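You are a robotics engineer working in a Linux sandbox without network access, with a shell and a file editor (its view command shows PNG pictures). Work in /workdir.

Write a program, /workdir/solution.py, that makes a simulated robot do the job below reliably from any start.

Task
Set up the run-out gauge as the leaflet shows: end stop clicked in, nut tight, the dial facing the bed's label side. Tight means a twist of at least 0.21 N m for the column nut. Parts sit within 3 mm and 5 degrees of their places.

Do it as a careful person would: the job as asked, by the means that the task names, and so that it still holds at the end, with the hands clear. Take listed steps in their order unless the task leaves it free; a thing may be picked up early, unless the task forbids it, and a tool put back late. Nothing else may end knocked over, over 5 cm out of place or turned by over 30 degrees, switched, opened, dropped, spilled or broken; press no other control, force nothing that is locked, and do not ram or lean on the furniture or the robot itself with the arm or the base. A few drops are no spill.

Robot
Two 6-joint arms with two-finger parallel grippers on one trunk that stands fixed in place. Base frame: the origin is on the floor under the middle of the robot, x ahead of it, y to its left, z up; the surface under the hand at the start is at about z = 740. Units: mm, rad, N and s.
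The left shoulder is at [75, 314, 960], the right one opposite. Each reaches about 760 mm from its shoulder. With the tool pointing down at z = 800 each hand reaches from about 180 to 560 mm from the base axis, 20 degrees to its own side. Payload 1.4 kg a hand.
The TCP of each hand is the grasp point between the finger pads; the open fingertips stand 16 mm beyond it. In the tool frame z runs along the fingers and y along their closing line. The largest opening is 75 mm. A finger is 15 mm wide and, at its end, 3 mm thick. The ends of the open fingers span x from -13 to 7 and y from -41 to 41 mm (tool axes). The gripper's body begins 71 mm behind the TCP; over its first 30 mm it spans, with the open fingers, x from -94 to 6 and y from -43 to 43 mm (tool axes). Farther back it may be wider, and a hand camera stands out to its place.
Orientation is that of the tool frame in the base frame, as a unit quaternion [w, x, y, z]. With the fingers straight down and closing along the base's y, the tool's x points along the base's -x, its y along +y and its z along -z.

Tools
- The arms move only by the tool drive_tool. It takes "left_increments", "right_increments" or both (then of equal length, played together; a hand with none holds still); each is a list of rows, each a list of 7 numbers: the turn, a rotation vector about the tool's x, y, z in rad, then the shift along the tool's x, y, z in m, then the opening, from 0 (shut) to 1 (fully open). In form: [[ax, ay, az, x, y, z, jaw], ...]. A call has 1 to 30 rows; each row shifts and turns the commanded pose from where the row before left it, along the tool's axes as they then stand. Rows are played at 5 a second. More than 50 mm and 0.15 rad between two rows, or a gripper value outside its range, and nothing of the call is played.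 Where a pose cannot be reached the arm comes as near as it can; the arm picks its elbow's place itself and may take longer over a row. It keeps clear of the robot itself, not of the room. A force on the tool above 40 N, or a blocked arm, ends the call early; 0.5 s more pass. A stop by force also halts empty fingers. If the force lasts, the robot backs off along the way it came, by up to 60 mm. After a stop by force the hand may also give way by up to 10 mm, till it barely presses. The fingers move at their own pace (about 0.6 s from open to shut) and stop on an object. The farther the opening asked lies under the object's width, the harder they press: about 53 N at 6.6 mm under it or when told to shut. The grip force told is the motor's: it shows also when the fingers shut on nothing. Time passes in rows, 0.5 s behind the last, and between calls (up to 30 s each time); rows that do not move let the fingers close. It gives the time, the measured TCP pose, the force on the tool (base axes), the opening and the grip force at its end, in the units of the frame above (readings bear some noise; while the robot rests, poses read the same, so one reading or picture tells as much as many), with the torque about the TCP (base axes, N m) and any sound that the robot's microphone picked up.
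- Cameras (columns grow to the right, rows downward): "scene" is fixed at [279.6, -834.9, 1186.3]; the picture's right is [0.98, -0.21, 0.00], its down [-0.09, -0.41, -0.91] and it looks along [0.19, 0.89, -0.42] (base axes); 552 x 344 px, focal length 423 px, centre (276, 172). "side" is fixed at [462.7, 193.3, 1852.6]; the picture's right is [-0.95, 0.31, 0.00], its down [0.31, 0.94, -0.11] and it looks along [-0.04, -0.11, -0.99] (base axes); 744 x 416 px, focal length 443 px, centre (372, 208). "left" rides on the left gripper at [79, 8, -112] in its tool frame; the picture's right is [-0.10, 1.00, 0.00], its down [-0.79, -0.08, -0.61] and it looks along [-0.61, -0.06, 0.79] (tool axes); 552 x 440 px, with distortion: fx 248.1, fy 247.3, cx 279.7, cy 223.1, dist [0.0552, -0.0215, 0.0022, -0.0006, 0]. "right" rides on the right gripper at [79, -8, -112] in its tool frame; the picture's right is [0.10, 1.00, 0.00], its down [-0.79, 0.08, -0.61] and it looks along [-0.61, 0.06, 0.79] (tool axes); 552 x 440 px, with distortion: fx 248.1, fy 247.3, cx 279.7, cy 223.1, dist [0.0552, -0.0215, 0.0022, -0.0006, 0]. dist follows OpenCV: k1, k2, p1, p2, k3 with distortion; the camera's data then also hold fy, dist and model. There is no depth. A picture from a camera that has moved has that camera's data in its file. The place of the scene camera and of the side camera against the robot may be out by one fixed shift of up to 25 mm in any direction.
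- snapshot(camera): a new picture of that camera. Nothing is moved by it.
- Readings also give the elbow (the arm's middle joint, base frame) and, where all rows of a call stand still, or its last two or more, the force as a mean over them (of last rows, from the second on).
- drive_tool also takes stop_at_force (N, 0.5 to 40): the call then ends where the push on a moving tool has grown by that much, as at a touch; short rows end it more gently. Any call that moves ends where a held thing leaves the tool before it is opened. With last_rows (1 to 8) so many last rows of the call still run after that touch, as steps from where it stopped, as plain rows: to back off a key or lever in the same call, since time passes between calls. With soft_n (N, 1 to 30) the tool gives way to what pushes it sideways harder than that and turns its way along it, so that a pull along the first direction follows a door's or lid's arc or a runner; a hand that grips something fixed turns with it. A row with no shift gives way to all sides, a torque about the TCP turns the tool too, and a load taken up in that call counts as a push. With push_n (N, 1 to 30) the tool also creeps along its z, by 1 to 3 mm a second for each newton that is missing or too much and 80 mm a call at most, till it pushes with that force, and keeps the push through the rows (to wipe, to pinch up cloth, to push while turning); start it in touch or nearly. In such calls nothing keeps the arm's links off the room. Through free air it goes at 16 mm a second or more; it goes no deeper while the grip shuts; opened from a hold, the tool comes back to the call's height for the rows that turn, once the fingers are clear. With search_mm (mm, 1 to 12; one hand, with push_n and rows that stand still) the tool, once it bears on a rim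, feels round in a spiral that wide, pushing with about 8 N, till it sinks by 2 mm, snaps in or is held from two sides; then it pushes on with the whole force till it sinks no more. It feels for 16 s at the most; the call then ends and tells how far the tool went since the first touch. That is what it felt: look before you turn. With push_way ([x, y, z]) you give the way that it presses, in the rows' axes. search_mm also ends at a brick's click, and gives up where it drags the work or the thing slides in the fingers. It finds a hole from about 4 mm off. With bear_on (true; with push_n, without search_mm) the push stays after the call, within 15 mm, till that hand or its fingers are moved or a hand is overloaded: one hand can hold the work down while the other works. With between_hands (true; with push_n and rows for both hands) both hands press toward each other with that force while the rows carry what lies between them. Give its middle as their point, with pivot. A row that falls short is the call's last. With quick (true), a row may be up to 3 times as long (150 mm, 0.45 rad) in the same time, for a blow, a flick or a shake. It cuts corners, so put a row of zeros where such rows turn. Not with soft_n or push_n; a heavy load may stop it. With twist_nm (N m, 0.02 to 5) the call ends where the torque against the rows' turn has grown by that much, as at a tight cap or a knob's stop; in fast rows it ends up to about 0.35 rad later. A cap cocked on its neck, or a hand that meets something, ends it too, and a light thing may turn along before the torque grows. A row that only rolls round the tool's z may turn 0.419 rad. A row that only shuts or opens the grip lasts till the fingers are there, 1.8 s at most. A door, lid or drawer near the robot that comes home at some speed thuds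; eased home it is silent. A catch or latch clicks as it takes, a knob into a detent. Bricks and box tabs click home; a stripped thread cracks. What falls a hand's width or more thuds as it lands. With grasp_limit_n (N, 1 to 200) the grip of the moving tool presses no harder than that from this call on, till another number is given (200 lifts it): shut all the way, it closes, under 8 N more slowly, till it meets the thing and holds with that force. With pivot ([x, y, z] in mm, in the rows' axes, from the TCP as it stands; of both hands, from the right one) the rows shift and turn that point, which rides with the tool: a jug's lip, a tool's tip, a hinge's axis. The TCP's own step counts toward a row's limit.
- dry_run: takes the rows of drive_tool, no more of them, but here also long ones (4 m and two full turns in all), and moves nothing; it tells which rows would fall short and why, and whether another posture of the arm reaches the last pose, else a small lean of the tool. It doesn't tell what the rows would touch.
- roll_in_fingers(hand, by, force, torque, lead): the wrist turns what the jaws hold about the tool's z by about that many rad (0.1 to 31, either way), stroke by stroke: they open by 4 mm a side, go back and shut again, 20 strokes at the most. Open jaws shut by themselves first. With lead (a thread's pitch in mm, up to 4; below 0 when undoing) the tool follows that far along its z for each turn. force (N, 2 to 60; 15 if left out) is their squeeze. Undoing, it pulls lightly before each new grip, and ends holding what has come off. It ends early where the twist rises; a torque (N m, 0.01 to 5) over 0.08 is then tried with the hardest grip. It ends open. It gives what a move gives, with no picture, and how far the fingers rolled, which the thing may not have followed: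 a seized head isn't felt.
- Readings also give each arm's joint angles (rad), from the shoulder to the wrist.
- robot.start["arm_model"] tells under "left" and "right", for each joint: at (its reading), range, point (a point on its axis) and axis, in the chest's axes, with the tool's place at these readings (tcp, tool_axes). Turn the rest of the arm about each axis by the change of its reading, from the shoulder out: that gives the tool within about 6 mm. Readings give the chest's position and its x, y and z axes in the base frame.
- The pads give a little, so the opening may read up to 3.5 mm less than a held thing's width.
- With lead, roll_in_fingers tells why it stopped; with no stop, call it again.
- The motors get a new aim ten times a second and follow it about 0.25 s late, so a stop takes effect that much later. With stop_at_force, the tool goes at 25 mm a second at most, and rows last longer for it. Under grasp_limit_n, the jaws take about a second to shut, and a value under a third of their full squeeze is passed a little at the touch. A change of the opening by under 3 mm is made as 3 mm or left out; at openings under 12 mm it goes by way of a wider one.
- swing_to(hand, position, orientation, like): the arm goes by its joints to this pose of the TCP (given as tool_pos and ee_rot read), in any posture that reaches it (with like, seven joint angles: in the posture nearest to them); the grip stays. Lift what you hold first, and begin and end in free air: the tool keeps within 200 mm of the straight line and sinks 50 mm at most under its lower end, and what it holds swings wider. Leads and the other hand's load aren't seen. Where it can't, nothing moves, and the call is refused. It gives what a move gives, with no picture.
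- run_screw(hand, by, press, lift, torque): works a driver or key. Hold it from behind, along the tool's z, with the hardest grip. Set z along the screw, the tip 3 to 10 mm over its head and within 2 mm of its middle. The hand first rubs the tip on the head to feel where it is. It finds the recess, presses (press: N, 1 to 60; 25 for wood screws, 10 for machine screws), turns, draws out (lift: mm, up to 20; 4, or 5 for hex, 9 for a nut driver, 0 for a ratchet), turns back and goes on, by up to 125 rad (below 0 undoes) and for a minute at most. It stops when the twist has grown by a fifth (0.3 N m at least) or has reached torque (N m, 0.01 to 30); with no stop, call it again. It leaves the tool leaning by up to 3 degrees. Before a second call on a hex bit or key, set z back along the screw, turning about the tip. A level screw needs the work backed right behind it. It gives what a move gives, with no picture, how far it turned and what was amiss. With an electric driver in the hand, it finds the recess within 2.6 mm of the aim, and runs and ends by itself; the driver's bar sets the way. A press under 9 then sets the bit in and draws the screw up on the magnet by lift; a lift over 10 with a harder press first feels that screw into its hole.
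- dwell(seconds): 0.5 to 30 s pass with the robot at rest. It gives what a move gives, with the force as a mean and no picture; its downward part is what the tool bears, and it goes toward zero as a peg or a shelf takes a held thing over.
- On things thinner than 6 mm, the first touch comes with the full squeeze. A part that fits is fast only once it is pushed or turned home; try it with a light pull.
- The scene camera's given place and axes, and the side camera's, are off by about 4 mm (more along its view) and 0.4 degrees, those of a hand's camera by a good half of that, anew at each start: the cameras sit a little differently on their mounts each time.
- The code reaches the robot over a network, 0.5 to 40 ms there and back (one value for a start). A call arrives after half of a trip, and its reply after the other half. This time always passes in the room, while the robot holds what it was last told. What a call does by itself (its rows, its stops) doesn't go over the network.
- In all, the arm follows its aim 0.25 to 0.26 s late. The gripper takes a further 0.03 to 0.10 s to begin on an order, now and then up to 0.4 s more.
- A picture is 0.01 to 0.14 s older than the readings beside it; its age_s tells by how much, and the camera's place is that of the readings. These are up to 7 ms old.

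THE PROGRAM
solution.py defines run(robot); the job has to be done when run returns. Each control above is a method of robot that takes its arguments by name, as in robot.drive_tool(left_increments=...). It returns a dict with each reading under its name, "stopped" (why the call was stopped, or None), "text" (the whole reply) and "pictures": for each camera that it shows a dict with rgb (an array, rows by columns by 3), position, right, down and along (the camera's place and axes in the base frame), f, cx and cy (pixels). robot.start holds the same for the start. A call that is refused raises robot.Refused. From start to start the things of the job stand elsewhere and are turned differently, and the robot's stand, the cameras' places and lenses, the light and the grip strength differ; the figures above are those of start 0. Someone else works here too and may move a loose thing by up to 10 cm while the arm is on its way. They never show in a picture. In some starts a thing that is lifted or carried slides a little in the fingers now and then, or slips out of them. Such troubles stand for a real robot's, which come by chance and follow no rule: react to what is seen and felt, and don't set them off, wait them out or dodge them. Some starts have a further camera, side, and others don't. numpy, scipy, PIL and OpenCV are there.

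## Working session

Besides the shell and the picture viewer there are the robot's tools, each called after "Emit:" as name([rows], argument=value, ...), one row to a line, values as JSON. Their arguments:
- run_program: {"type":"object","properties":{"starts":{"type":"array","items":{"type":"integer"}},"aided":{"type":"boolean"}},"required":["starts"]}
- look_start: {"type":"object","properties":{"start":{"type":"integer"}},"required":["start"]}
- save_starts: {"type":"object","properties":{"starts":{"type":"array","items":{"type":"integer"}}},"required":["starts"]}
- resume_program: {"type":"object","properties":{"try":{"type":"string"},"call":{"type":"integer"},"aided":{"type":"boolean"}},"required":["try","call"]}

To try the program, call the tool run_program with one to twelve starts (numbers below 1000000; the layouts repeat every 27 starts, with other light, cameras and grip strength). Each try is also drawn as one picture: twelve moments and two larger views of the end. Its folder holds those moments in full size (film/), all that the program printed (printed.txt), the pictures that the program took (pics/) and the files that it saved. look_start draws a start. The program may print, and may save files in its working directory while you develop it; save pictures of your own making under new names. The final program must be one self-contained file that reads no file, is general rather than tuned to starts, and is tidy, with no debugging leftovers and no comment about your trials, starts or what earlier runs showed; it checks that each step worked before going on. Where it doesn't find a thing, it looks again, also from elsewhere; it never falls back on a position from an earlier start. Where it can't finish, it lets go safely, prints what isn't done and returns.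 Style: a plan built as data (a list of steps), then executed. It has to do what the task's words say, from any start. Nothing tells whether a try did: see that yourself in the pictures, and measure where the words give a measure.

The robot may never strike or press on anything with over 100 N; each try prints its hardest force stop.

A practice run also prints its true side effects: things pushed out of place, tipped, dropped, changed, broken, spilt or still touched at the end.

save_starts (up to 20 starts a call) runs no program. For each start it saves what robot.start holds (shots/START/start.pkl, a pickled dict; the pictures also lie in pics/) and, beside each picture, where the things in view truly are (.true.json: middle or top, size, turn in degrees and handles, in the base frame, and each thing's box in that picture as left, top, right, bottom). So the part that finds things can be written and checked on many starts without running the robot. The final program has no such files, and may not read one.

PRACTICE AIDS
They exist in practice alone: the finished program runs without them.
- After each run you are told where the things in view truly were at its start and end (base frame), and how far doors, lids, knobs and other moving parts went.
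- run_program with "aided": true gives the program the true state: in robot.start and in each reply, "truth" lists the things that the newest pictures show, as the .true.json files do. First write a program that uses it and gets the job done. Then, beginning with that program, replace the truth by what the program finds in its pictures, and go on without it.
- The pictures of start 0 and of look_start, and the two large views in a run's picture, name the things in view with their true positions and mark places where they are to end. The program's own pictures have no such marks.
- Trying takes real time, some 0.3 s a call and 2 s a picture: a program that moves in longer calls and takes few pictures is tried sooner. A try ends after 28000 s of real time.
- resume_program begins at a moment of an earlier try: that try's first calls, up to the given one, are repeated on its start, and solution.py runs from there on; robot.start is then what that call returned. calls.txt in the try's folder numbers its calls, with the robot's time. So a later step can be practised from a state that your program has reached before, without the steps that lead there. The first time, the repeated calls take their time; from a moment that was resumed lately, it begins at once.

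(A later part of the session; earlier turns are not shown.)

```bash
cd /workdir && cat src/g_job.py
```

```text
# -------------------------------------------------------------------------------------------- the job

@dataclass(eq=False)
class Step:
    """One step of the job: an action of Job, and the part, what it goes on, and where."""
    action: str
    name: str
    kind: Kind = None
    base: str = None
    goal: np.ndarray = None
    depth: float = 10   # how far over its seat the part is free
    slide: float = 0    # how far from its goal, along the bed, the part is lowered

    def __str__(self):
        return f"{self.action.replace('_', ' ')} the {self.name}"


PLAN = [
    Step('survey', 'table'),
    Step('fit', 'first stand', STAND, 'bed', shift(-75, BAR_Y, BED_TOP)),
    Step('fit', 'second stand', STAND, 'bed', shift(75, BAR_Y, BED_TOP)),
    Step('fit', 'first roller', ROLLER, 'first stand', shift(0, 16.5, 35) @ ALONG_X, 22),
    Step('fit', 'second roller', ROLLER, 'first stand', shift(0, -16.5, 35) @ ALONG_X, 22),
    Step('fit', 'third roller', ROLLER, 'second stand', shift(0, 16.5, 35) @ ALONG_X, 22),
    Step('fit', 'fourth roller', ROLLER, 'second stand', shift(0, -16.5, 35) @ ALONG_X, 22),
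    Step('fit', 'end stop', STOP, 'bed', shift(STOP_X, BAR_Y, BED_TOP + 1), 12),
    Step('click_in', 'end stop', STOP, 'bed', shift(STOP_X, BAR_Y, BED_TOP)),
    Step('fit', 'column', COLUMN, 'bed', shift(0, 36, SOCKET_TOP), 27),
    Step('fit', 'test bar', BAR, 'bed', shift(-.5, BAR_Y, 65.2) @ ALONG_X, 16, slide=9),
    Step('fit', 'dial arm', DIAL_ARM, 'column', shift(0, -29, 48.5), 31),
    Step('fit', 'nut', NUT, 'column', shift(z=69.9)),
    Step('tighten', 'nut', NUT, 'column', shift(z=62.5)),
    Step('fit', 'dial', DIAL, 'dial arm', shift(0, -29, 14), 38),
]
SURVEY = ((300, 380, 0, 0), (470, 340, 0, 10), (470, 120, -15, 10), (310, 130, -20, 0))   # x, y, heading, tilt
LOOSE = (BED, RACK, HOLDER, REST, STAND, STAND, DIAL, DIAL_ARM, NUT)
STORED = ((HOLDER, COLUMN, shift(z=42)), (HOLDER, STOP, shift(-62, 0, 42)), (REST, BAR, shift(z=24.5) @ ALONG_X),
          *((RACK, ROLLER, shift(0, y, 35) @ ALONG_X) for y in (-69, -23, 23, 69)))
PITCH, TWIST = 1.25, .21   # of the nut's thread, and what counts as tight (N m)
TRIES = 6
PRESS = 7   # how far a part is sent past what it bears on, which makes about 3 N


class Job:
    def __init__(self, robot):
        self.cell = cell = Cell(robot)
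        stores = {kind: cell.add(kind) for kind in LOOSE}
        for store, kind, where in STORED:
            cell.add(kind, stores[store], where, spread(.5, .5, 2 if kind is BAR else .5, 1, 1, 2))
        self.built = {'bed': stores[BED]}

    # ------------------------------------------------------------------------------------- looking

    def survey(self, step):
        """Finds all things and learns the arms' errors on the way."""
        cell = self.cell
        for arm in cell.arms:
            cell.check_mount(arm, View(cell.robot.start['pictures'][arm.name]))
            arm.set_opening(24)
        for arm in cell.arms:
            park(cell, cell.other(arm))
            for x, y, heading, tilt in SURVEY:
                attitude = turn(Z, -arm.side * heading * DEG) @ turn(Y, -tilt * DEG) @ DOWN
                travel(cell, arm, shift(x, -arm.side * y, 965) @ attitude)
                cell.scan(arm)
        self.find_lost()
        cell.belief.cov *= 4

    def find_lost(self):
        cell = self.cell
        for thing in 2 * cell.things:
            if thing.lost:
                cell.floor = HIGH if any(t.parent and not t.known for t in cell.things) else HIGH / 2
                self.search(thing)
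        cell.fence_in()

    def search(self, thing):
        """Looks for a lost thing where it was last seen or glimpsed, and then all over the table."""
        cell, tried, ruled_out = self.cell, [], []
        spots = [np.array([x, y, TABLE]) for y in (-130, 130, -360, 380) for x in (320, 560)]
        shaken = [t for t in cell.things if thing.fell and t.known and t.parent is None and t.kind is not BED
                  and np.linalg.norm(t.middle[:2] - thing.middle[:2]) < 130 + t.shape.radius]
        for other in shaken:
            other.loosen(other.cov_in_room(4, 4, 0, 0, 0, 3))
        while thing.lost:
            hints = [spot for _, spot in sorted(thing.hints, key=lambda hint: -hint[0])] if len(tried) < 7 else []
            fresh = [spot for spot in hints + spots if all(np.linalg.norm(spot - old) > 60 for old in tried)]
            if not fresh:
                raise Trouble(f'the {thing.kind.name} is not to be found')
            tried.append(fresh[0])
            arm = self.nearest_arm(fresh[0])
            park(cell, cell.other(arm))
            if look_at(cell, arm, fresh[0], 250 + thing.shape.radius / 2, from_above):
                view = cell.scan(arm, shaken)
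                if thing.lost and thing.kind.grips and (thing.fell or len(tried) > 3):
                    self.follow_up(thing, Sighting(cell, arm, view, thing), fresh[0], ruled_out)

    def follow_up(self, thing, sighting, spot, ruled_out):
        """Has a closer look at whatever in a view may be the fallen thing."""
        poses, worths = likeliest(self.cell, thing.kind, [sighting], spot, 250)
        for M, middle, worth in zip(poses, thing.kind.middle(poses), worths):
            if thing.lost and worth > max(.2, .75 * worths[0]):
                if all(np.linalg.norm(middle - old) > thing.shape.radius + 15 for old in ruled_out):
                    note('candidate', middle, worth)
                    ruled_out.append(middle)
                    self.pin_down(thing, [sighting], M[None])

    def pin_down(self, thing, sightings, poses):
        """Looks at a likely pose from more and more sides, till the views agree on one pose or on none."""
        cell, kind = self.cell, thing.kind
        while len(sightings) < 5:
            last, middle = poses[0], kind.middle(poses[0])
            arm, before = self.nearest_arm(middle), unit(middle - [s.camera[:3, 3] for s in sightings])

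            def liking(sights):
                again = (np.maximum(sights @ before.T, 0) ** 8).sum(1)
                return 3 * again + 10 * (sights[:, 2] + .85) ** 2 + 10 * self.hidden(middle, sights)

            park(cell, cell.other(arm))
            if not look_at(cell, arm, middle, 200 + thing.shape.radius / 2, liking):
                return
            sightings.append(Sighting(cell, arm, cell.scan(arm), thing))
            poses, _ = likeliest(cell, kind, sightings, middle, 30 + thing.shape.radius / 2, poses)
            support = np.array([[s.support(M, cell.rng) for s in sightings] for M in poses[0] @ spins(Z, 2)])
            side = support.sum(1).argmax()
            second = np.sort(support[side])[-2]
            steady = min(kind.distance(M, last) for M in poses[0] @ spins(Z, 2)) < 3 + thing.shape.radius / 12
            note('  pin', kind.middle(poses[0]), 100 * support[side], steady)
            if len(sightings) > 2 and second > SEEN and (steady or len(sightings) == 5):
                thing.put(arm.camera, inverse(arm.camera.pose) @ poses[0] @ spins(Z, 2)[side], spread(2, 2, 2, 3, 3, 3))
                thing.attach(None)
                thing.lost, thing.fell = False, True
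            if not thing.lost or (len(sightings) > 2 and second < GONE):
                return

    def hidden(self, target, sights, solids=()):
        """Along which lines of sight the things round a target, or further solids, hide it."""
        blockers = [(shape, pose(p=-target) @ M, 3) for shape, M in solids]
        blockers += [(t.shape, pose(p=-target) @ t.pose, 0) for t in self.cell.things
                     if t.known and t.shape.gap(apply(inverse(t.pose), target[None]))[0] > 12]
        return ~unhidden(-200 * sights, blockers)

    def nearest_arm(self, point):
        return min((arm for arm in self.cell.arms if not arm.held), key=lambda arm: np.linalg.norm(point - arm.foot[:3, 3]))

    def inspect(self, thing):
        """Has a close look at a loose thing."""
        cell, arm = self.cell, self.nearest_arm(thing.middle)
        park(cell, cell.other(arm))
        if look_at(cell, arm, thing.middle, 190 + thing.shape.radius / 2, from_above):
            cell.tell_from_twins(arm, self.sight(arm, thing), thing)

    def sight(self, arm, thing, least=SEEN):
        """Makes sure that a thing is where it is believed to be; else it, or the store it is in, counts as lost."""
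        view = self.cell.snapshot(arm)
        fits = self.cell.observe(arm, view, [thing])
        if fits[thing] and fits[thing].found < least:
            if thing.stored and not (fits.get(thing.root) and fits[thing.root].found > SEEN):
                thing.root.lose()
            elif not isinstance(thing.parent, Arm):
                thing.lose(fell=thing.parent is not None)
            raise Trouble(f'the {thing.kind.name} is not where it was')
        return view

    def look(self, eyes, *things):
        return [self.cell.observe(eye, last=things) for eye in eyes]

    def watch(self, arm, target, solids):
        """Sends the other hand to look at a target from the side; returns the arms whose cameras show it."""
        cell, other = self.cell, self.cell.other(arm)
        own = unit(target - arm.camera.pose[:3, 3])

        def liking(sights):
            hidden = self.hidden(target, sights, arm.solids() + solids)
            return 2.5 * (sights @ own) ** 2 + 4 * (sights[:, 2] + .55) ** 2 + 10 * hidden

        return [arm, other] if look_at(cell, other, target, 175, liking, solids) else [arm]

    # ------------------------------------------------------------------------------------ handling

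    def take(self, thing, move):
        """Steers the open hand on to a thing by sight and grips it."""
        cell, arm, planned = self.cell, move.arm, thing.pose
        arm.set_opening(opening_for(move.width))
        approach(cell, arm, thing.pose @ move.tool)
        if thing.root.parent is None:
            thing.root.loosen(thing.root.cov_in_room(.7, .7, 0, 0, 0, .5))
        cell.check_mount(arm, self.sight(arm, thing))
        if thing.kind.distance(planned, thing.pose) > 12:
            raise Trouble(f'the {thing.kind.name} has moved')
        for back, within in ((30, 2.5), (14, 2.5), (0, 1.5)):
            settle(arm, thing.pose @ move.tool @ shift(z=-back), within)
            self.sight(arm, thing, GONE)
        settle(arm, thing.pose @ move.tool, 1.5)
        self.shut(arm, thing, move.width)
        self.hold(arm, thing, move.tool, move.width)

    def shut(self, arm, thing, width):
        arm.set_opening(0)
        if not width - 5 < (opening := arm.opening) < width + 2.5:
            self.back_off(arm, width)
            raise Trouble(f'the fingers shut to {opening:.0f} mm on the {thing.kind.name}')

    def hold(self, arm, thing, tool, width):
        """Notes that the fingers have shut on a thing, which centres it between them."""
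        if thing.stored:
            thing.root.loosen(thing.root.cov_in_room(2, 2, 0, 0, 0, 1))
        thing.attach(arm)
        arm.held, arm.width, thing.fitted, thing.stored = thing, width, False, False
        thing.loosen(arm.cov_of_held(.5, 1.5, .5, 3, 1.5, 3))
        self.cell.belief.learn(thing, arm, inverse(tool), np.linalg.inv(arm.cov_of_held(30, .4, 30, 1.5, 60, 1.5)))

    def check_hold(self, arm):
        """Sees how the thing now sits in the fingers."""
        arm.held.loosen(arm.cov_of_held(1, .1, 1, .3, 3, .3))
        self.look([arm], arm.held)

    def back_off(self, arm, width, by=35):
        arm.held = None
        arm.set_opening(opening_for(width))
        line(arm, arm.pose @ shift(z=-by), 8)

    def let_go(self, arm, base):
        """Leaves the held thing on a base (None for the table)."""
        thing = arm.held
        arm.press()
        thing.attach(base)
        thing.loosen(thing.cov_in_room(.7, .7, 1, 1.5, 1.5, 1.5))
        self.back_off(arm, arm.width)

    def pick(self, thing, move, lift):
        """Grips a thing and lifts it straight up."""
        park(self.cell, self.cell.other(move.arm))
        self.take(thing, move)
        line(move.arm, shift(z=lift) @ move.arm.pose, 6, free=False)
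        self.check_hold(move.arm)

    def nudge(self, move):
        """Pushes a thing over the table with the shut fingers."""
        cell, arm, thing = self.cell, move.arm, move.thing
        park(cell, cell.other(arm))
        arm.set_opening(0)
        travel(cell, arm, shift(z=30) @ thing.pose @ move.tool[0])
        self.sight(arm, thing)
        path, thing.nudged = thing.pose @ move.tool, True
        settle(arm, path[0], 2)
        arm.follow(arm.solve(path), free=False)
        way, lead = unit((path[-1] - path[-2])[:3] @ [*TIP, 1]), 0
        while lead < 30 and (lag := (path[-1] - arm.pose)[:3] @ [*TIP, 1] @ way) > 4:
            note('lag', lag)
            lead += min(lag, 12)
            arm.follow(arm.solve(pose(p=[lead * way]) @ path[-1]), free=False)
        arm.press()
        note('nudged', (path[-1] - arm.pose)[:3] @ [*TIP, 1])
        line(arm, pose(p=30 * Z - 5 * way) @ arm.pose, 6)
        thing.move(inverse(thing.pose) @ move.place)
        thing.loosen(thing.cov_in_room(7, 7, 0, 0, 0, 12))
        self.inspect(thing)

    def set_down(self, move):
        cell, arm, thing = self.cell, move.arm, move.arm.held
        park(cell, cell.other(arm))
        travel(cell, arm, shift(z=24) @ move.place @ inverse(thing.local))
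        self.check_hold(arm)
        line(arm, shift(z=7) @ move.place @ inverse(thing.local), 6)
        line(arm, shift(z=-PRESS) @ move.place @ inverse(thing.local), 3, free=False)
        self.let_go(arm, None)
        thing.lay(thing.pose, move.place)
        thing.loosen(thing.cov_in_room(2.5, 2.5, 0, 0, 0, 3))
        thing.fell = True
        self.sight(arm, thing)

    def hand_over(self, giver, move):
        cell, thing = self.cell, giver.held
        park(cell, move.arm)
        travel(cell, giver, move.place @ inverse(thing.local))
        self.check_hold(giver)
        self.take(thing, move)
        self.back_off(giver, giver.width, 70)
        self.check_hold(move.arm)

    def fetch(self, step):
        """Gets the step's part into a hand, in a grip that can fit it; returns that move."""
        cell = self.cell
        thing = min((t for t in cell.things if t.kind is step.kind and not t.fitted),
                    key=lambda t: (t.parent is None or t.stored, t.stored, t.middle[0]))
        if thing.parent is None and step.kind.telltale:
            self.inspect(thing)
        for _ in range(6):
            route = Route(cell, thing, self.built[step.base].pose @ step.goal, step.depth)
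            if not isinstance(thing.parent, Arm):
                move = route.pick()
                if not np.isfinite(move.cost):
                    raise Trouble(f'no hand can grip the {thing.kind.name}')
                if move.what == 'nudge':
                    self.nudge(move)
                    continue
                self.pick(thing, move, step.depth + 15 if thing.parent else 25)
            move = route.carry(thing.parent, thing.parent.width)
            note('carry', move.what, move.cost)
            if move.what == 'fit':
                return move
            if move.what == 'set down':
                self.set_down(move)
            else:
                self.hand_over(thing.parent, move)
        raise Trouble(f'the {thing.kind.name} cannot be brought to its place')

    # ------------------------------------------------------------------------------------- fitting

    def seat(self, step, move):
        """Where the part is lowered to."""
        return self.built[step.base].pose @ shift(step.slide) @ step.goal @ move.place

    def hover(self, step, move):
        """Brings the held part over its seat; returns the arms whose cameras show it."""
        cell, arm, thing, base = self.cell, move.arm, move.arm.held, self.built[step.base]

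        def tool(height):
            return shift(z=height) @ self.seat(step, move) @ inverse(thing.local)

        park(cell, cell.other(arm))
        travel(cell, arm, tool(step.depth + 14))
        self.check_hold(arm)
        room = hand_solids(tool(0), FULL_OPENING) + hand_solids(tool(0) @ shift(z=-40), FULL_OPENING)
        eyes = self.watch(arm, self.seat(step, move)[:3, 3] + 8 * Z, room)
        self.look(eyes, base, thing)
        line(arm, tool(step.depth + 4), 5)
        looks = self.look(eyes, base, thing)
        if all(fits[base] and fits[base].found < GONE for fits in looks):
            base.root.lose()
            raise Trouble(f'the {step.base} is not where it was')
        if any(fits[thing] and fits[thing].shown > .4 and fits[thing].found < GONE for fits in looks):
            thing.loosen(thing.slack())
            raise Trouble(f'the {thing.kind.name} does not sit in the fingers as it did')
        return eyes

    def insert(self, step, move, eyes):
        """Lowers the held part; where it bears on a rim, it is lifted and tried anew in a widening pattern."""
        arm, thing, misses, bias = move.arm, move.arm.held, 0, np.zeros(3)
        phase = np.arange(10) * np.pi / 3
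        while True:
            seat = self.seat(step, move)
            axis, height = pose(p=seat[:3, 3]), thing.pose[2, 3] - seat[2, 3]
            astray = np.linalg.norm(thing.pose[:2, 3] - seat[:2, 3]) > 9
            if height < 1.2 + .3 * min(misses, 3) and not astray:
                return
            if misses > 20 or astray:
                line(arm, shift(z=max(step.depth + 12 - height, 0)) @ arm.pose, 5, free=False)
                raise Trouble(f'the {thing.kind.name} does not go in')
            aim = .4 * np.sqrt(misses) * turn(Z, 2.4 * misses)[:3, 0]
            heights = height + (np.r_[3, 3, np.linspace(1, -PRESS, 8)] if misses else np.linspace(-2, -PRESS, 10))
            circle = shift(.7 * np.cos(phase + misses), .7 * np.sin(phase + misses), heights)
            twist = turn(Z, DEG * min(.3 * misses, 1.5) * np.sin(1.3 * phase + 2 * misses))
            path = pose(p=aim - bias) @ axis @ circle @ twist @ inverse(axis) @ seat @ inverse(thing.local)
            arm.follow(arm.solve(path), free=False)
            miss = thing.pose[:3, 3] - seat[:3, 3]
            note('  peck', misses, 'aim', (aim - bias)[:2], 'miss', miss)
            bias = .75 * bias + .4 * (miss - aim) * [1, 1, 0]
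            if miss[2] < min(height - 3, step.depth - 3):
                misses = 0
            else:
                misses += 1
                if misses % 7 == 0:
                    thing.loosen(arm.cov_of_held(.5, .3, .5, .5, 2, .5))
                    self.look(eyes, self.built[step.base], thing)

    def misfit(self, step, thing):
        """How far a thing is from the step's goal, and at what angle; a round thing may have any spin."""
        goals = self.built[step.base].pose @ step.goal @ thing.kind.symmetry
        goal = goals[np.einsum('nij,ij->n', goals[:, :3, :3], thing.pose[:3, :3]).argmax()]
        x = to_vector(inverse(goal) @ thing.pose)
        return np.linalg.norm(x[:3]), np.linalg.norm(x[3:5] if thing.kind.round else x[3:])

    def confirm(self, step, thing, eyes):
        """Checks by sight that a thing sits in its place, and from then on takes it to be there."""
        base = self.built[step.base]
        fits = [fits[thing] for fits in self.look(eyes, base, thing) if fits[thing]]
        distance, angle = self.misfit(step, thing)
        note('confirm', distance, angle / DEG, [f.found for f in fits], off(thing, base, step.goal))
        if distance > 2.6 or angle > 4 * DEG or (fits and max(result.found for result in fits) < GONE):
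            raise Trouble(f'the {step.name} does not sit in its place')
        thing.fitted, self.built[step.name] = True, thing
        self.cell.belief.learn(thing, base, step.goal, np.linalg.inv(spread(.3, .3, .4, .4, .4, 1)))

    def fit(self, step):
        """Fetches a part and puts it in its place; one that slides is pushed along till it meets the end stop."""
        move = self.fetch(step)
        arm, thing, base = move.arm, move.arm.held, self.built[step.base]
        eyes = self.hover(step, move)
        note('hover', off(thing, base, step.goal @ move.place))
        self.cell.sounds = ''
        self.insert(step, move, eyes)
        if step.slide:
            line(arm, base.pose @ shift(-step.slide) @ step.goal @ move.place @ inverse(thing.local), 2, free=False)
            note('slid', off(thing, base, step.goal @ move.place))
        self.let_go(arm, base)
        thing.move(inverse(move.place))
        self.confirm(step, thing, eyes)

    def click_in(self, step):
        """Presses on a part's top with the shut fingers, harder and harder till its catch is heard."""
        cell, thing = self.cell, self.built[step.name]
        arm, tool = pressing_pose(cell, thing)
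        park(cell, cell.other(arm))
        arm.set_opening(0)
        travel(cell, arm, shift(z=35) @ thing.pose @ tool)
        for height in (12, 3):
            self.look([arm], thing)
            settle(arm, shift(z=height) @ thing.pose @ tool)
        line(arm, shift(z=-4) @ thing.pose @ tool, 2, free=False)
        for force in range(6, 27, 4):
            if 'snap' in cell.sounds or arm.press(force)['stopped'] or apart(arm.pose, thing.pose @ tool)[0] > 25:
                break
            note('press', force, cell.robot.last[f'{arm.name}_contact_force'], off(arm, thing, tool), cell.sounds)
        arm.press()
        line(arm, shift(z=35) @ arm.pose, 8, free=False)
        if 'snap' not in cell.sounds:
            raise Trouble(f'the {step.name} does not click in')
        self.confirm(step, thing, [arm])

    def tighten(self, step):
        """Runs the nut down in long strokes, and turns it on in short ones till the twist stays high."""
        cell, nut, column = self.cell, self.built[step.name], self.built[step.base]
        move, low, high = Route(cell, nut, column.pose @ step.goal, step.depth).strokes()
        if not np.isfinite(move.cost):
            raise Trouble('no hand has room to turn the nut')
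        arm, twists, grown = move.arm, [], [0]
        note('strokes', arm.name, low / DEG, high / DEG, 'tilt', np.arccos(-move.tool[2, 2]) / DEG)

        def tool(angle):
            return pose(nut.root.pose[:3, :3], nut.pose[:3, 3]) @ turn(Z, angle) @ move.tool

        def swing(first, last, down=0):
            angles = np.linspace(first, last, int(abs(last - first) / .12) + 3)[1:]
            return arm.follow(arm.solve(shift(z=-down) @ tool(angles)), free=not down)

        park(cell, cell.other(arm))
        arm.set_opening(opening_for(move.width))
        approach(cell, arm, tool(low))
        self.look([arm], nut)
        line(arm, tool(low), 8)
        while np.sum(np.array(grown[-9:]) >= TWIST) < 5:
            if len(twists) > 20 + 45 / (high - low):
                raise Trouble('the nut does not come tight')
            first = low + 30 * DEG if grown[-1] > TWIST / 2 else high
            arm.set_opening(opening_for(move.width))
            swing(low, first)
            self.look([arm], nut)
            settle(arm, tool(first))
            self.shut(arm, nut, move.width)
            twists.append(swing(first, low, 2)[f'{arm.name}_torque'][2])
            grown = twists - np.clip(np.median(twists[:8]), 0, .12)
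            arm.press()
            note('stroke', (first - low) / DEG, twists[-1], off(nut, column, step.goal)[:3], truth_of(cell, 'column nut', 'dial arm'))
            nut.move(shift(z=-np.clip(nut.local[2, 3] - step.goal[2, 3], 0, PITCH * (first - low) / (2 * np.pi))))
            nut.loosen(spread(.1, .1, .3, .1, .1, 0))
            column.loosen(spread(.1, .1, 0, .1, .1, 1))
        askew = to_vector(inverse(nut.root.pose) @ self.built['dial arm'].pose)[5]
        swing(low, low + np.clip(-askew, 0, 4 * DEG), 1)   # the twist has turned the dial arm within its play
        self.back_off(arm, move.width)
        note('askew', askew / DEG, truth_of(cell, 'column nut', 'dial arm'))
        column.loosen(spread(.2, .2, 0, .2, .2, 2))
        self.confirm(step, nut, [arm])

    # ------------------------------------------------------------------------------------ the whole

    def do(self, step):
        """Does a step; after a mishap it is tried anew, if need be in another way."""
        cell = self.cell
        for arm in cell.arms:
            arm.failed = []
        for left in reversed(range(TRIES)):
            try:
                if step.kind:
                    self.find_lost()
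                return getattr(self, step.action)(step)
            except Trouble as trouble:
                note('TROUBLE', step, trouble)
                if not left:
                    raise
                print(f'{step}: {trouble}; trying again')
                if cell.attempt and not any(thing.lost for thing in cell.things):
                    cell.attempt[0].failed.append(cell.attempt[1])
                self.recover()

    def recover(self):
        """Relaxes the arms, and lifts a hand that is in a tight place."""
        for arm in self.cell.arms:
            with suppress(Trouble):
                arm.press()
            with suppress(Trouble):
                if not arm.held and arm.opening > arm.jaw * FULL_OPENING + 4:
                    self.back_off(arm, arm.opening)
                if way_clearance(self.cell, arm, arm.joints[None])[0] < 6:
                    line(arm, shift(z=30) @ arm.pose, 6, free=False)

    def withdraw(self):
        """Leaves on the table whatever the hands still hold, and takes them clear of the work."""
        self.recover()
        for arm in self.cell.arms:
            with suppress(Trouble):
                if arm.held:
                    self.set_down(Route(self.cell, arm.held, arm.held.pose, 0).put_aside(arm))
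        for arm in 2 * self.cell.arms:
            with suppress(Trouble):
                park(self.cell, arm)


def run(robot):
    job = Job(robot)
    for number, step in enumerate(PLAN):
        try:
            job.do(step)
        except Trouble as trouble:
            print(f'Stopped, as {trouble}. Not done: {", ".join(map(str, PLAN[number:]))}.')
            break
    else:
        print('The gauge is set up.')
    job.withdraw()
```

```bash
cd /workdir && cat src/d_cell.py
```

```text
# ------------------------------------------------------------------------------- what is known, and how well

class Filter:
    """A Kalman filter over the errors of its members: arms, cameras and things."""

    def __init__(self):
        self.members, self.cov = [], np.zeros((0, 0))

    def join(self, member, cov):
        size = len(self.cov)
        self.cov = np.pad(self.cov, (0, len(cov)))
        self.cov[size:, size:] = cov
        self.members.append(member)
        return slice(size, len(self.cov))

    def link(self, frame, base):
        """The pose of a frame in a base frame (None for the room), and how it moves with the errors."""
        motion = frame.motion() - (base.motion() if base else 0)
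        return (inverse(base.pose) if base else HERE) @ frame.pose, adjoint(inverse(frame.pose)) @ motion

    def doubt(self, frame, base):
        A = self.link(frame, base)[1]
        return A @ self.cov @ A.T

    def learn(self, frame, base, measured, weight, pull=np.zeros(6)):
        """Takes in evidence on the pose of a frame in a base frame."""
        total = np.zeros(len(self.cov))
        for _ in range(3):
            M, A = self.link(frame, base)
            PA = self.cov @ A.T
            gain = PA @ np.linalg.inv(np.eye(6) + weight @ A @ PA)
            step = gain @ (pull + weight @ (to_vector(inverse(M) @ measured) + A @ total)) - total
            total += step
            for member in self.members:
                member.correct(step[member.slot])
            if np.abs(A @ step * [1, 1, 1, 200, 200, 200]).max() < 1:
                break
        self.cov -= gain @ weight @ PA.T
        self.cov = (self.cov + self.cov.T) / 2


class Frame:
    """Something with an uncertain pose on a parent: a frame, an arm's tool, or None for the room."""

    def __init__(self, belief, parent, local, cov):
        self.belief, self.parent, self.local = belief, parent, local
        self.slot = belief.join(self, cov)

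    @property
    def pose(self):
        return self.parent.pose @ self.local if self.parent else self.local

    def motion(self):
        J = self.parent.motion() if self.parent else np.zeros((6, len(self.belief.cov)))
        J[:, self.slot] += adjoint(self.pose)
        return J

    def correct(self, step):
        self.local = self.local @ from_vector(step)

    def loosen(self, cov):
        self.belief.cov[self.slot, self.slot] += cov

    def attach(self, parent):
        """Changes the parent and keeps the pose."""
        self.local, A = self.belief.link(self, parent)
        self.parent, cov = parent, self.belief.cov
        cov[self.slot] = A @ cov
        cov[:, self.slot] = cov @ A.T

    def move(self, M):
        """Moves the frame by M, given in its own axes."""
        A, cov = adjoint(inverse(M)), self.belief.cov
        self.local = self.local @ M
        cov[self.slot] = A @ cov[self.slot]
        cov[:, self.slot] = cov[:, self.slot] @ A.T

    def put(self, parent, local, cov):
        """Forgets what was known of the pose."""
        self.parent, self.local = parent, local
        self.belief.cov[self.slot] = self.belief.cov[:, self.slot] = 0
        self.loosen(cov)


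class Thing(Frame):
    def __init__(self, belief, kind, parent=None, local=HERE, cov=np.zeros((6, 6))):
        super().__init__(belief, parent, local, cov)
        self.kind, self.shape = kind, kind.shape
        self.lost, self.stored = parent is None, parent is not None
        self.fell = self.fitted = self.nudged = False
        self.score, self.hints = 0, []   # its best fit so far, and places where it may have been glimpsed

    @property
    def known(self):
        return not self.lost and (not isinstance(self.parent, Thing) or self.parent.known)

    @property
    def middle(self):
        return self.kind.middle(self.pose)

    @property
    def free(self):
        return not (self.fitted or self.stored)

    @property
    def root(self):
        return self.parent.root if isinstance(self.parent, Thing) else self

    def loosen(self, cov):
        matters = np.r_[np.ones(5), not self.kind.round]   # nothing tells a round thing's spin
        super().loosen(cov * np.outer(matters, matters))

    def lose(self, fell=False):
        spot = np.r_[self.middle[:2], TABLE]
        self.hints = [(9, spot)] + [(0, spot + 120 * way) for way in (-X, X, -Y, Y)]
        self.put(None, self.pose, 0)
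        self.lost, self.fell, self.fitted, self.stored, self.score = True, self.fell or fell, False, False, 0

    def lay(self, near, rest):
        """Sets the thing level on the table near a pose, the same way up as rest."""
        lean = near[:3, :3] @ rest[:3, :3].T
        level = pose(p=[*near[:2, 3], rest[2, 3]]) @ turn(Z, np.arctan2(lean[1, 0], lean[0, 0])) @ pose(rest[:3, :3])
        self.put(None, level, self.cov_in_room(0, 0, .15, .1, .1, 0, at=level))

    def slack(self):
        """The covariance of a small mishap: a slide in the fingers, a nudge, or a part that is not home."""
        if isinstance(self.parent, Arm):
            return self.parent.cov_of_held(4, .1, 4, .5, 10, .5)
        return self.cov_in_room(2, 2, 4, 4, 4, 5) if self.parent else self.cov_in_room(7, 7, 0, 0, 0, 6)

    def cov_in_room(self, *sd, at=None):
        """A covariance given along the room's axes, about the thing's middle, in the thing's frame."""
        A = adjoint(pose((self.pose if at is None else at)[:3, :3].T, self.shape.centre))
        return A @ spread(*sd) @ A.T


class Arm:
    """An arm: its readings, the errors between them and its true pose, and its commands."""
    OFFSET, SAG, LASH, DRIFT, FOOT = (slice(6 * k, 6 * k + 6) for k in range(5))
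    ERRORS = np.r_[np.zeros(6), np.array([0, .04, .05, .3, .4, 0, -.1, -.02, 0, 0, -.06, -.06]) * DEG, np.zeros(12)]
    DRIFT_SD = np.array([.08, .06, .06, .14, .14, .16]) * DEG
    ERROR_SD = np.r_[np.array([1, 1, 1, 2.5, 3, 3.5, 0, .05, .05, .3, .4, .4, .08, .04, .04, .08, .08, .08]) * DEG,
                     DRIFT_SD, 8, 8, 6, .7 * DEG, .7 * DEG, 0]
    FRICTION = np.array([.17, .41, .29, .2, .22, .22]) * DEG
    STIFFNESS = np.array([70, 65, 70, 11, 9, 10]) * 1000.   # N mm a rad

    def __init__(self, cell, name, side):
        self.cell, self.name, self.side = cell, name, side
        self.held, self.width = None, 0   # the thing in the fingers and its width between them
        self.failed = []                  # tool poses from which the present step has gone wrong
        start = cell.robot.start
        self.foot = shift(*start['arm_model'][name]['point'][0][:2]) @ pose(p=start['chest position'])
        self.errors, self.lash, self.angles, self.jaw = self.ERRORS.copy(), np.zeros(6), None, 1.
        self.slot = cell.belief.join(self, np.diag(self.ERROR_SD ** 2))
        self.read(start)
        self.aim, self.trials = self.angles, 5   # the standing command, and over how many moves it is averaged
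        picture = start['pictures'][name]
        U, _, V = np.linalg.svd(np.transpose([picture['right'], picture['down'], picture['along']]))
        mount = inverse(self.foot @ link_frames(side, self.angles)[-1]) @ pose(U @ V, picture['position'])
        self.camera = Frame(cell.belief, self, mount, spread(2, 2.2, 3, .3, .3, .3))
        self.table_colour = None

    def read(self, reply):
        """Takes the readings of a reply; the small errors are drawn anew as the joints move."""
        tool = link_frames(self.side, np.delete(reply[f'{self.name}_joint angles'], 2))[-1]
        tool[:3, 3] = reply[f'{self.name}_tool_pos'] - self.foot[:3, 3]
        angles = solve_joints(self.side, tool)
        moved = np.zeros(6) if self.angles is None else angles - self.angles
        if np.abs(moved).max() > .003:
            self.lash = np.clip(self.lash + moved / (.12 * DEG), -1, 1)
            kept = .97 * np.exp(-np.abs(moved).sum() / 1.5)
            drift, cov = np.arange(self.slot.start, self.slot.stop)[self.DRIFT], self.cell.belief.cov
            self.errors[self.DRIFT] *= kept
            cov[drift] *= kept
            cov[:, drift] *= kept
            cov[drift, drift] += (1 - kept ** 2) * self.DRIFT_SD ** 2
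        self.angles, self.torques = angles, gravity_torques(self.side, angles)
        self.reply, self.opening = reply, reply[f'{self.name}_grip_width']
        self.correct(0)

    def correct(self, step):
        self.errors += step
        self.base = self.foot @ from_vector(self.errors[self.FOOT])
        self.joints = self.angles + self.joint_errors(self.torques)
        self.frames = self.frames_at(self.joints)
        self.pose = self.frames[-1]

    def frames_at(self, joints):
        return [self.base @ F for F in link_frames(self.side, joints)]

    def joint_errors(self, torques):
        e = self.errors
        return e[self.OFFSET] + e[self.SAG] * torques + e[self.LASH] * self.lash + e[self.DRIFT]

    def motion(self):
        J, axes = np.zeros((6, len(self.cell.belief.cov))), joint_axes(self.side, self.frames)
        J[:, self.slot] = np.hstack([axes, axes * self.torques, axes * self.lash, axes, adjoint(self.base)])
        return J

    def solve(self, tools):
        return solve_joints(self.side, inverse(self.base) @ tools)

    def strain(self, tools, margin=.08):
        """A cost of tool poses that grows toward the joints' limits and near failed ones; infinite out of reach."""
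        angles = self.solve(tools) - self.errors[self.OFFSET]
        room = np.minimum(angles - JOINT_LOW, JOINT_HIGH - angles)
        shunned = sum(2 * np.exp(-(((tools - M) / [.6, .6, .6, 70]) ** 2).sum((-2, -1))) for M in self.failed)
        return np.where(room.min(-1) > margin, (.05 / np.maximum(room, .01)).sum(-1) + shunned, np.inf)

    def solids(self, joints=None):
        """The arm's shapes with their poses, now or at other joint angles."""
        frames = self.frames if joints is None else self.frames_at(joints)
        return hand_solids(frames[-1], self.opening) + [(shape, frames[k]) for k, shape in LINKS.items()]

    def follow(self, path, free=True, **options):
        """Plays true joint angles, one set a row, with each command led by the joint's friction."""
        lead, last, rows = self.aim - self.angles, self.angles, []
        for joints in path:
            wanted = joints - self.joint_errors(gravity_torques(self.side, joints))
            angles = np.clip(wanted, JOINT_LOW, JOINT_HIGH)
            if apart(*link_frames(self.side, np.array([wanted, angles]))[-1])[0] > 12:
                raise Trouble(f'the {self.name} arm does not reach so far')
            lead, last = np.clip(lead + 8 * (angles - last), -self.FRICTION, self.FRICTION), angles
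            rows += self.rows_to(angles + lead)
        reply = self.play(rows, **options)
        if free and not reply['stopped']:
            distance, angle = apart(*link_frames(self.side, np.array([last, self.angles]))[-1])
            miss = max(distance, 130 * angle)
            note('miss', self.name, distance, angle / DEG) if miss > 4 else 0
            if miss > 15:
                self.reset()
                raise Trouble(f'the {self.name} hand has not got to where it was sent')
            self.trials = 2 if miss > 7 else min(self.trials + 1, 12)
            self.aim = self.aim + (self.angles + lead - self.aim) / self.trials
        return reply

    def reset(self):
        """Commands the very pose that is read, since rows only add to the standing command."""
        readings = (self.reply[f'{self.name}_{key}'] for key in ('tool_pos', 'ee_rot', 'joint angles'))
        position, orientation, like = ([*map(float, values)] for values in readings)
        with suppress(self.cell.robot.Refused):
            self.read(self.cell.robot.swing_to(hand=self.name, position=position, orientation=orientation, like=like))
        self.aim, self.trials = self.angles, 2

    def rows_to(self, aim, step=45):
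        """Rows that take the command on to the given joint angles."""
        distance, angle = apart(*link_frames(self.side, np.array([self.aim, aim]))[-1])
        tools = link_frames(self.side, np.linspace(self.aim, aim, int(max(distance / step, angle / .143)) + 2))[-1]
        self.aim = aim
        return [[*x[3:], *x[:3] / 1000] for x in map(to_vector, inverse(tools[:-1]) @ tools[1:])]

    def play(self, rows, **options):
        for first in range(0, len(rows), 30):
            chunk = [[*map(float, row), self.jaw] for row in rows[first:first + 30]]
            try:
                reply = self.cell.robot.drive_tool(**{f'{self.name}_increments': chunk}, **options)
            except self.cell.robot.Refused as refusal:
                self.aim = self.angles
                raise Trouble(f'a move was refused ({refusal})') from refusal
            self.cell.sounds += str(reply.get('heard') or '')
            for arm in self.cell.arms:
                arm.read(reply)
            if reply['stopped'] or 'out of reach' in reply['text']:
                self.aim, self.trials = self.angles, 3
                break
        for arm in self.cell.arms:
            if arm.held and arm.opening < arm.width - 5:
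                thing, arm.held = arm.held, None
                thing.lose(fell=True)
                raise Trouble(f'the {thing.kind.name} has slipped out of the fingers')
        return reply

    def give(self, joints):
        """How far the joints give way to a newton from below on the fingertips."""
        frames = link_frames(self.side, joints)
        return np.r_[Z, np.cross((frames[-1] @ [*TIP, 1])[:3], Z)] @ joint_axes(self.side, frames) / self.STIFFNESS

    def press(self, force=0):
        """Bears down with the fingertips; with no force the arm relaxes where it is."""
        return self.play(self.rows_to(self.angles - force * self.give(self.angles), 9) + [np.zeros(6)])

    def cov_of_held(self, *sd):
        """A covariance given along the tool's axes, about the pads, in the frame of the held thing."""
        A = adjoint(inverse(self.held.local) @ pose(p=PAD))
        return A @ spread(*sd) @ A.T

    def set_opening(self, opening, **options):
        self.jaw = float(np.clip(opening / FULL_OPENING, 0, 1))
        return self.play([np.zeros(6)] * 2, **options)


def hand_solids(tool, opening):
    fingers = [(finger, tool @ shift(y=side * opening / 2)) for side, finger in FINGERS.items()]
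    return fingers + [(PALM, tool), (CAMERA, tool)]


ZONE = np.array([[140, -540], [800, 640]])    # the part of the table that the arms can reach
HIGH = 130                                    # the hands keep this high over the table till all is found
GONE, SEEN, FOUND, SURE = .33, .48, .57, .8   # shares of a thing's edges that a picture bears out


class Cell:
    """The robot, the things, and the pictures that tie them together."""

    def __init__(self, robot):
        self.robot, self.belief, self.rng = robot, Filter(), np.random.default_rng(0)
        self.arms, self.things, self.sounds = [], [], ''
        self.floor, self.attempt = HIGH, None   # the latter: the arm that travelled last, and where to
        self.occupied = np.zeros((0, 2))
        self.field = self.fence = ConvexHull(box((-100, 470), (-470, 560))).equations
        for name, side in (('left', -1), ('right', 1)):
            self.arms.append(Arm(self, name, side))

    def add(self, kind, *where):
        self.things.append(Thing(self.belief, kind, *where))
        return self.things[-1]

    def fence_in(self):
        """Notes the patch of table that the things stand on; beyond it stands what is not part of the job."""
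        corners = [apply(t.pose, np.vstack(t.shape.corners))[:, :2] for t in self.things if t.known]
        hull = ConvexHull(np.vstack([self.occupied, *corners]))
        self.occupied, self.field = hull.points[hull.vertices], hull.equations
        self.fence = ConvexHull(np.r_[self.occupied, box((-100, 230), (-470, 560))]).equations
        self.floor = 0

    def other(self, arm):
        return self.arms[arm is self.arms[0]]

    def blockers(self, camera, arm, but):
        """What may hide things from an arm's camera at the given pose."""
        solids = [(t.shape, t.pose, -.3) for t in self.things if t.known and t is not but]
        solids += [(shape, M, .8) for shape, M in hand_solids(camera @ inverse(arm.camera.local), arm.opening)[:3]]
        solids += [(shape, M, 1.5) for shape, M in self.other(arm).solids()]
        back = inverse(camera)
        return [(shape, back @ M, grow) for shape, M, grow in solids]

    def snapshot(self, arm):
        return View(self.robot.snapshot(camera=arm.name)['pictures'][arm.name])

    def take_in(self, arm, frame, shape, result, offset=HERE):
        """Gives a fit to the filter, less the certainty that blur and shading do not allow."""
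        eye = inverse(result.pose)[:3, 3]
        far = np.linalg.norm(eye - shape.centre)
        sight = (eye - shape.centre) / far
        blur = .05 + far / 1800
        floor = np.diag([blur ** 2] * 3 + [(.001 + blur / shape.radius) ** 2] * 3)
        floor[:3, :3] += np.outer(sight, sight) * (far * blur / shape.radius) ** 2
        if shape is BAR.shape:   # the width of a thin, shiny rod says little about how far its ends are
            dip = np.r_[0, 0, 0, np.cross(sight, Z) / 4]
            floor += np.outer(dip, dip) + np.pad(np.outer(sight, sight), (0, 3)) * (far / 8) ** 2
        A = adjoint(pose(p=shape.centre))
        soften = adjoint(inverse(offset)).T @ np.linalg.inv(np.eye(6) + result.weight @ A @ floor @ A.T)
        self.belief.learn(frame, arm.camera, result.pose @ inverse(offset),
                          soften @ result.weight @ adjoint(inverse(offset)), soften @ result.pull)

    def check_mount(self, arm, view):
        """Fits the fingers' outlines, which tells how the camera sits on the hand."""
        for finger, offset in 2 * hand_solids(HERE, arm.opening)[:2] if arm.opening > 20 and not arm.held else ():
            A = adjoint(inverse(offset))
            result = fit(view, finger, inverse(arm.camera.local) @ offset,
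                         A @ self.belief.doubt(arm, arm.camera) @ A.T, [], self.rng)
            if result and result.found > .6:
                self.take_in(arm, arm, finger, result, offset)

    def match(self, arm, view, thing, extra=0):
        """Fits a thing near its believed pose, or as much further off as extra allows."""
        M, A = self.belief.link(thing, arm.camera)
        cov = A @ self.belief.cov @ A.T + spread(.15, .15, .15, .15, .15, .15) + extra
        return fit(view, thing.shape, M, cov, self.blockers(arm.camera.pose, arm, thing), self.rng)

    def observe(self, arm, view=None, last=(), within=380):
        """Updates all things that an arm's camera shows well; returns the fits by thing."""
        view, fits, eye = view or self.snapshot(arm), {}, arm.camera.pose[:3, 3]
        far = {t: np.linalg.norm(t.middle - eye) for t in self.things if t.known}
        for thing in sorted(far, key=lambda t: (t in last, far[t] / t.shape.radius)):
            if thing in last or far[thing] < min(within, 14 * thing.shape.radius) + thing.shape.radius:
                result = self.match(arm, view, thing)
                if result and thing in last and thing.free and result.found < SURE:
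                    wider = self.match(arm, view, thing, thing.slack())
                    if (wider and wider.found > max(result.found + .1, FOUND) and wider.shown > .7 * result.shown
                            and wider.surprise < 2.5 + 5 * (wider.found - result.found)):
                        note('wider', thing.kind.name, result.found, wider.found, wider.surprise)
                        thing.loosen(thing.slack())
                        result = wider
                fits[thing] = result
                if result and result.found > SEEN and (result.shown > .3 or thing in last):
                    self.take_in(arm, thing, thing.shape, result)
                    thing.score = max(thing.score, result.found * (result.shown > .7))
        return fits

    def table_grid(self, arm, view, step, height=0):
        """Points over the table that the view shows, and their pixels."""
        x, y = np.meshgrid(*(np.arange(low, high, step) for low, high in ZONE.T))
        points = np.c_[x.ravel(), y.ravel(), np.full(x.size, TABLE + height)]
        Q = apply(inverse(arm.camera.pose), points)
        shown = view.shows(Q) & (np.linalg.norm(Q, axis=1) < 620)
        return points[shown], Q[shown]

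    def learn_table_colour(self, arm, view):
        """Takes the commonest colour where the table should be, if it is a grey."""
        points, Q = self.table_grid(arm, view, 14)
        Q = Q[(points[:, 0] > 280) & unhidden(Q, self.blockers(arm.camera.pose, arm, None))]
        if len(Q) > 100:
            colours = view.read(cv2.blur(view.image, (3, 3)), view.project(Q)[None])[0]
            tones = np.log(colours + 4) @ np.array([[0, 1, 0], [4, -4, 0], [0, -4, 4]]).T
            alike = np.abs(tones[:, None] - tones[::4]).max(-1) < .15
            arm.table_colour = np.median(colours[alike[:, alike.sum(0).argmax()]], 0)

    def guesses(self, arm, view, thing, mask):
        """Poses of a thing on the table whose outline best covers the mask, best first."""
        shape, back, found = thing.shape, inverse(arm.camera.pose), []
        inside = shape.skin(shape.radius / 3)
        inside = shape.centre + .9 * (inside[self.rng.permutation(len(inside))[:40]] - shape.centre)
        step = np.clip(shape.radius / 6, 3.5, 9)
        for rest in thing.kind.stands:
            body = apply(rest, np.vstack(shape.corners))
            middle = (body.min(0) + body.max(0)) / 2
            spots, Q = self.table_grid(arm, view, step, middle[2] - TABLE)
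            if not len(Q):
                continue
            near = cv2.blur(mask, (9, 9))[tuple(view.project(Q).astype(int).T[::-1])] > .15
            spots = self.rng.permutation(spots[near])[:1500]
            if not len(spots):
                continue
            ring = outline(*np.ptp(body, axis=0)[:2] + 14, 7, shape.radius / 5)[0] + [0, 0, TABLE - middle[2]]
            yaws = spins(Z, 36 if shape.radius > 40 else 24) @ pose(p=-middle) @ rest
            for yaw in yaws:
                marks = np.r_[apply(yaw, inside), apply(yaw @ inverse(rest) @ pose(p=middle), ring)]
                values = view.read(mask, view.project(apply(back, spots)[:, None] + marks @ back[:3, :3].T))
                scores = values[:, :len(inside)].mean(1) - .7 * values[:, len(inside):].mean(1)
                found += [(scores[k], pose(p=spots[k]) @ yaw) for k in np.argsort(-scores)[:12]]
        chosen = []
        for score, M in sorted(found, key=lambda entry: -entry[0]):
            if score < .3 or len(chosen) == 10:
                break
            if all(thing.kind.distance(M, N) > .35 * shape.radius for _, N in chosen):
                chosen.append((score, M))
        return chosen, step

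    def find(self, arm, view, thing):
        """Looks for a thing all over the table in one view; where it is known, only a better match counts."""
        kind, back, best = thing.kind, inverse(arm.camera.pose), (0, None, None)
        mask, others = view.coloured(kind.colours, arm.table_colour), self.blockers(arm.camera.pose, arm, None)
        for shape, M, _ in others:
            view.erase(mask, shape, M)
        guesses, step = self.guesses(arm, view, thing, mask)
        for score, M in guesses:
            if thing.known and np.linalg.norm(kind.middle(M) - thing.middle) < kind.shape.radius:
                continue
            blockers = others + [(t.shape, back @ M @ t.local, -.3) for t in self.things if t.parent is thing]
            A = adjoint(inverse(M)) @ arm.camera.motion()
            cov = A @ self.belief.cov @ A.T + thing.cov_in_room(100, 100, .1, .1, .1, 6, at=M)
            J = view.motion(back @ M, kind.shape.centre[None])[0]
            cov -= cov @ J.T @ np.linalg.solve(J @ cov @ J.T + np.eye(2) * (.7 * step) ** 2, J @ cov)
            result = fit(view, kind.shape, back @ M, cov, blockers, self.rng)
            if result:
                thing.hints.append((score + result.found, kind.middle(M)))
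                if result.shown > .55 and self.colours_agree(arm, view, kind, result.pose, blockers):
                    best = max(best, (result.found + .3 * score, M, result), key=lambda entry: entry[0])
        _, M, result = best
        if result and result.found > max(FOUND, (thing.score + .05) * thing.known):
            thing.lay(arm.camera.pose @ result.pose, M)
            thing.loosen(thing.cov_in_room(100, 100, 0, 0, 0, 30))
            thing.lost, thing.score, thing.hints = False, result.found, []
            self.take_in(arm, thing, thing.shape, result)
            self.tell_from_twins(arm, view, thing)

    def tell_from_twins(self, arm, view, thing):
        """Turns a thing on the table to whichever of its look-alike poses fits the view best."""
        if not thing.kind.telltale:
            return
        M, blockers = inverse(arm.camera.pose) @ thing.pose, self.blockers(arm.camera.pose, arm, thing)
        cov = thing.cov_in_room(1, 1, .3, .3, .3, 5)
        fits = [fit(view, thing.shape, M @ twin, cov, blockers, self.rng) for twin in thing.kind.twins]
        scores = [result.evidence(*thing.kind.telltale) if result else 0 for result in fits]
        if max(scores) > 1.3 * max(scores[0], 0) + 1:
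            thing.move(thing.kind.twins[np.argmax(scores)])
            thing.loosen(thing.cov_in_room(3, 3, 0, 0, 0, 10))
            self.take_in(arm, thing, thing.shape, fits[np.argmax(scores)])

    def scan(self, arm, shaken=()):
        """Takes a picture, updates what is known, and looks in it for what is lost and may stand on the table."""
        view = self.snapshot(arm)
        self.check_mount(arm, view)
        for thing, result in self.observe(arm, view, shaken, 520).items():
            if thing in shaken and result and result.shown > .6 and result.found < GONE:
                thing.lose()
        self.learn_table_colour(arm, view)
        for thing in sorted(self.things, key=lambda t: not t.lost) if arm.table_colour is not None else ():
            if thing.parent is None and thing.score < SURE and not thing.fell:
                self.find(arm, view, thing)
        return view

    @staticmethod
    def colours_agree(arm, view, kind, M, blockers):
        """Whether the marks that tell a thing's ends or faces apart have their colours, and some are in sight."""
        votes, eye = [], inverse(M)[:3, 3]
        for colour, points in kind.marks:
            points = np.array(points, float)
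            Q = apply(M, points)
            Q = Q[view.shows(Q) & unhidden(Q, blockers) & ~kind.shape.hides(eye, points, 0)]
            if len(Q):
                votes.append(view.read(view.coloured([colour], arm.table_colour), view.project(Q)[None]).mean() > .3)
        return not kind.marks or (bool(votes) and all(votes))
```

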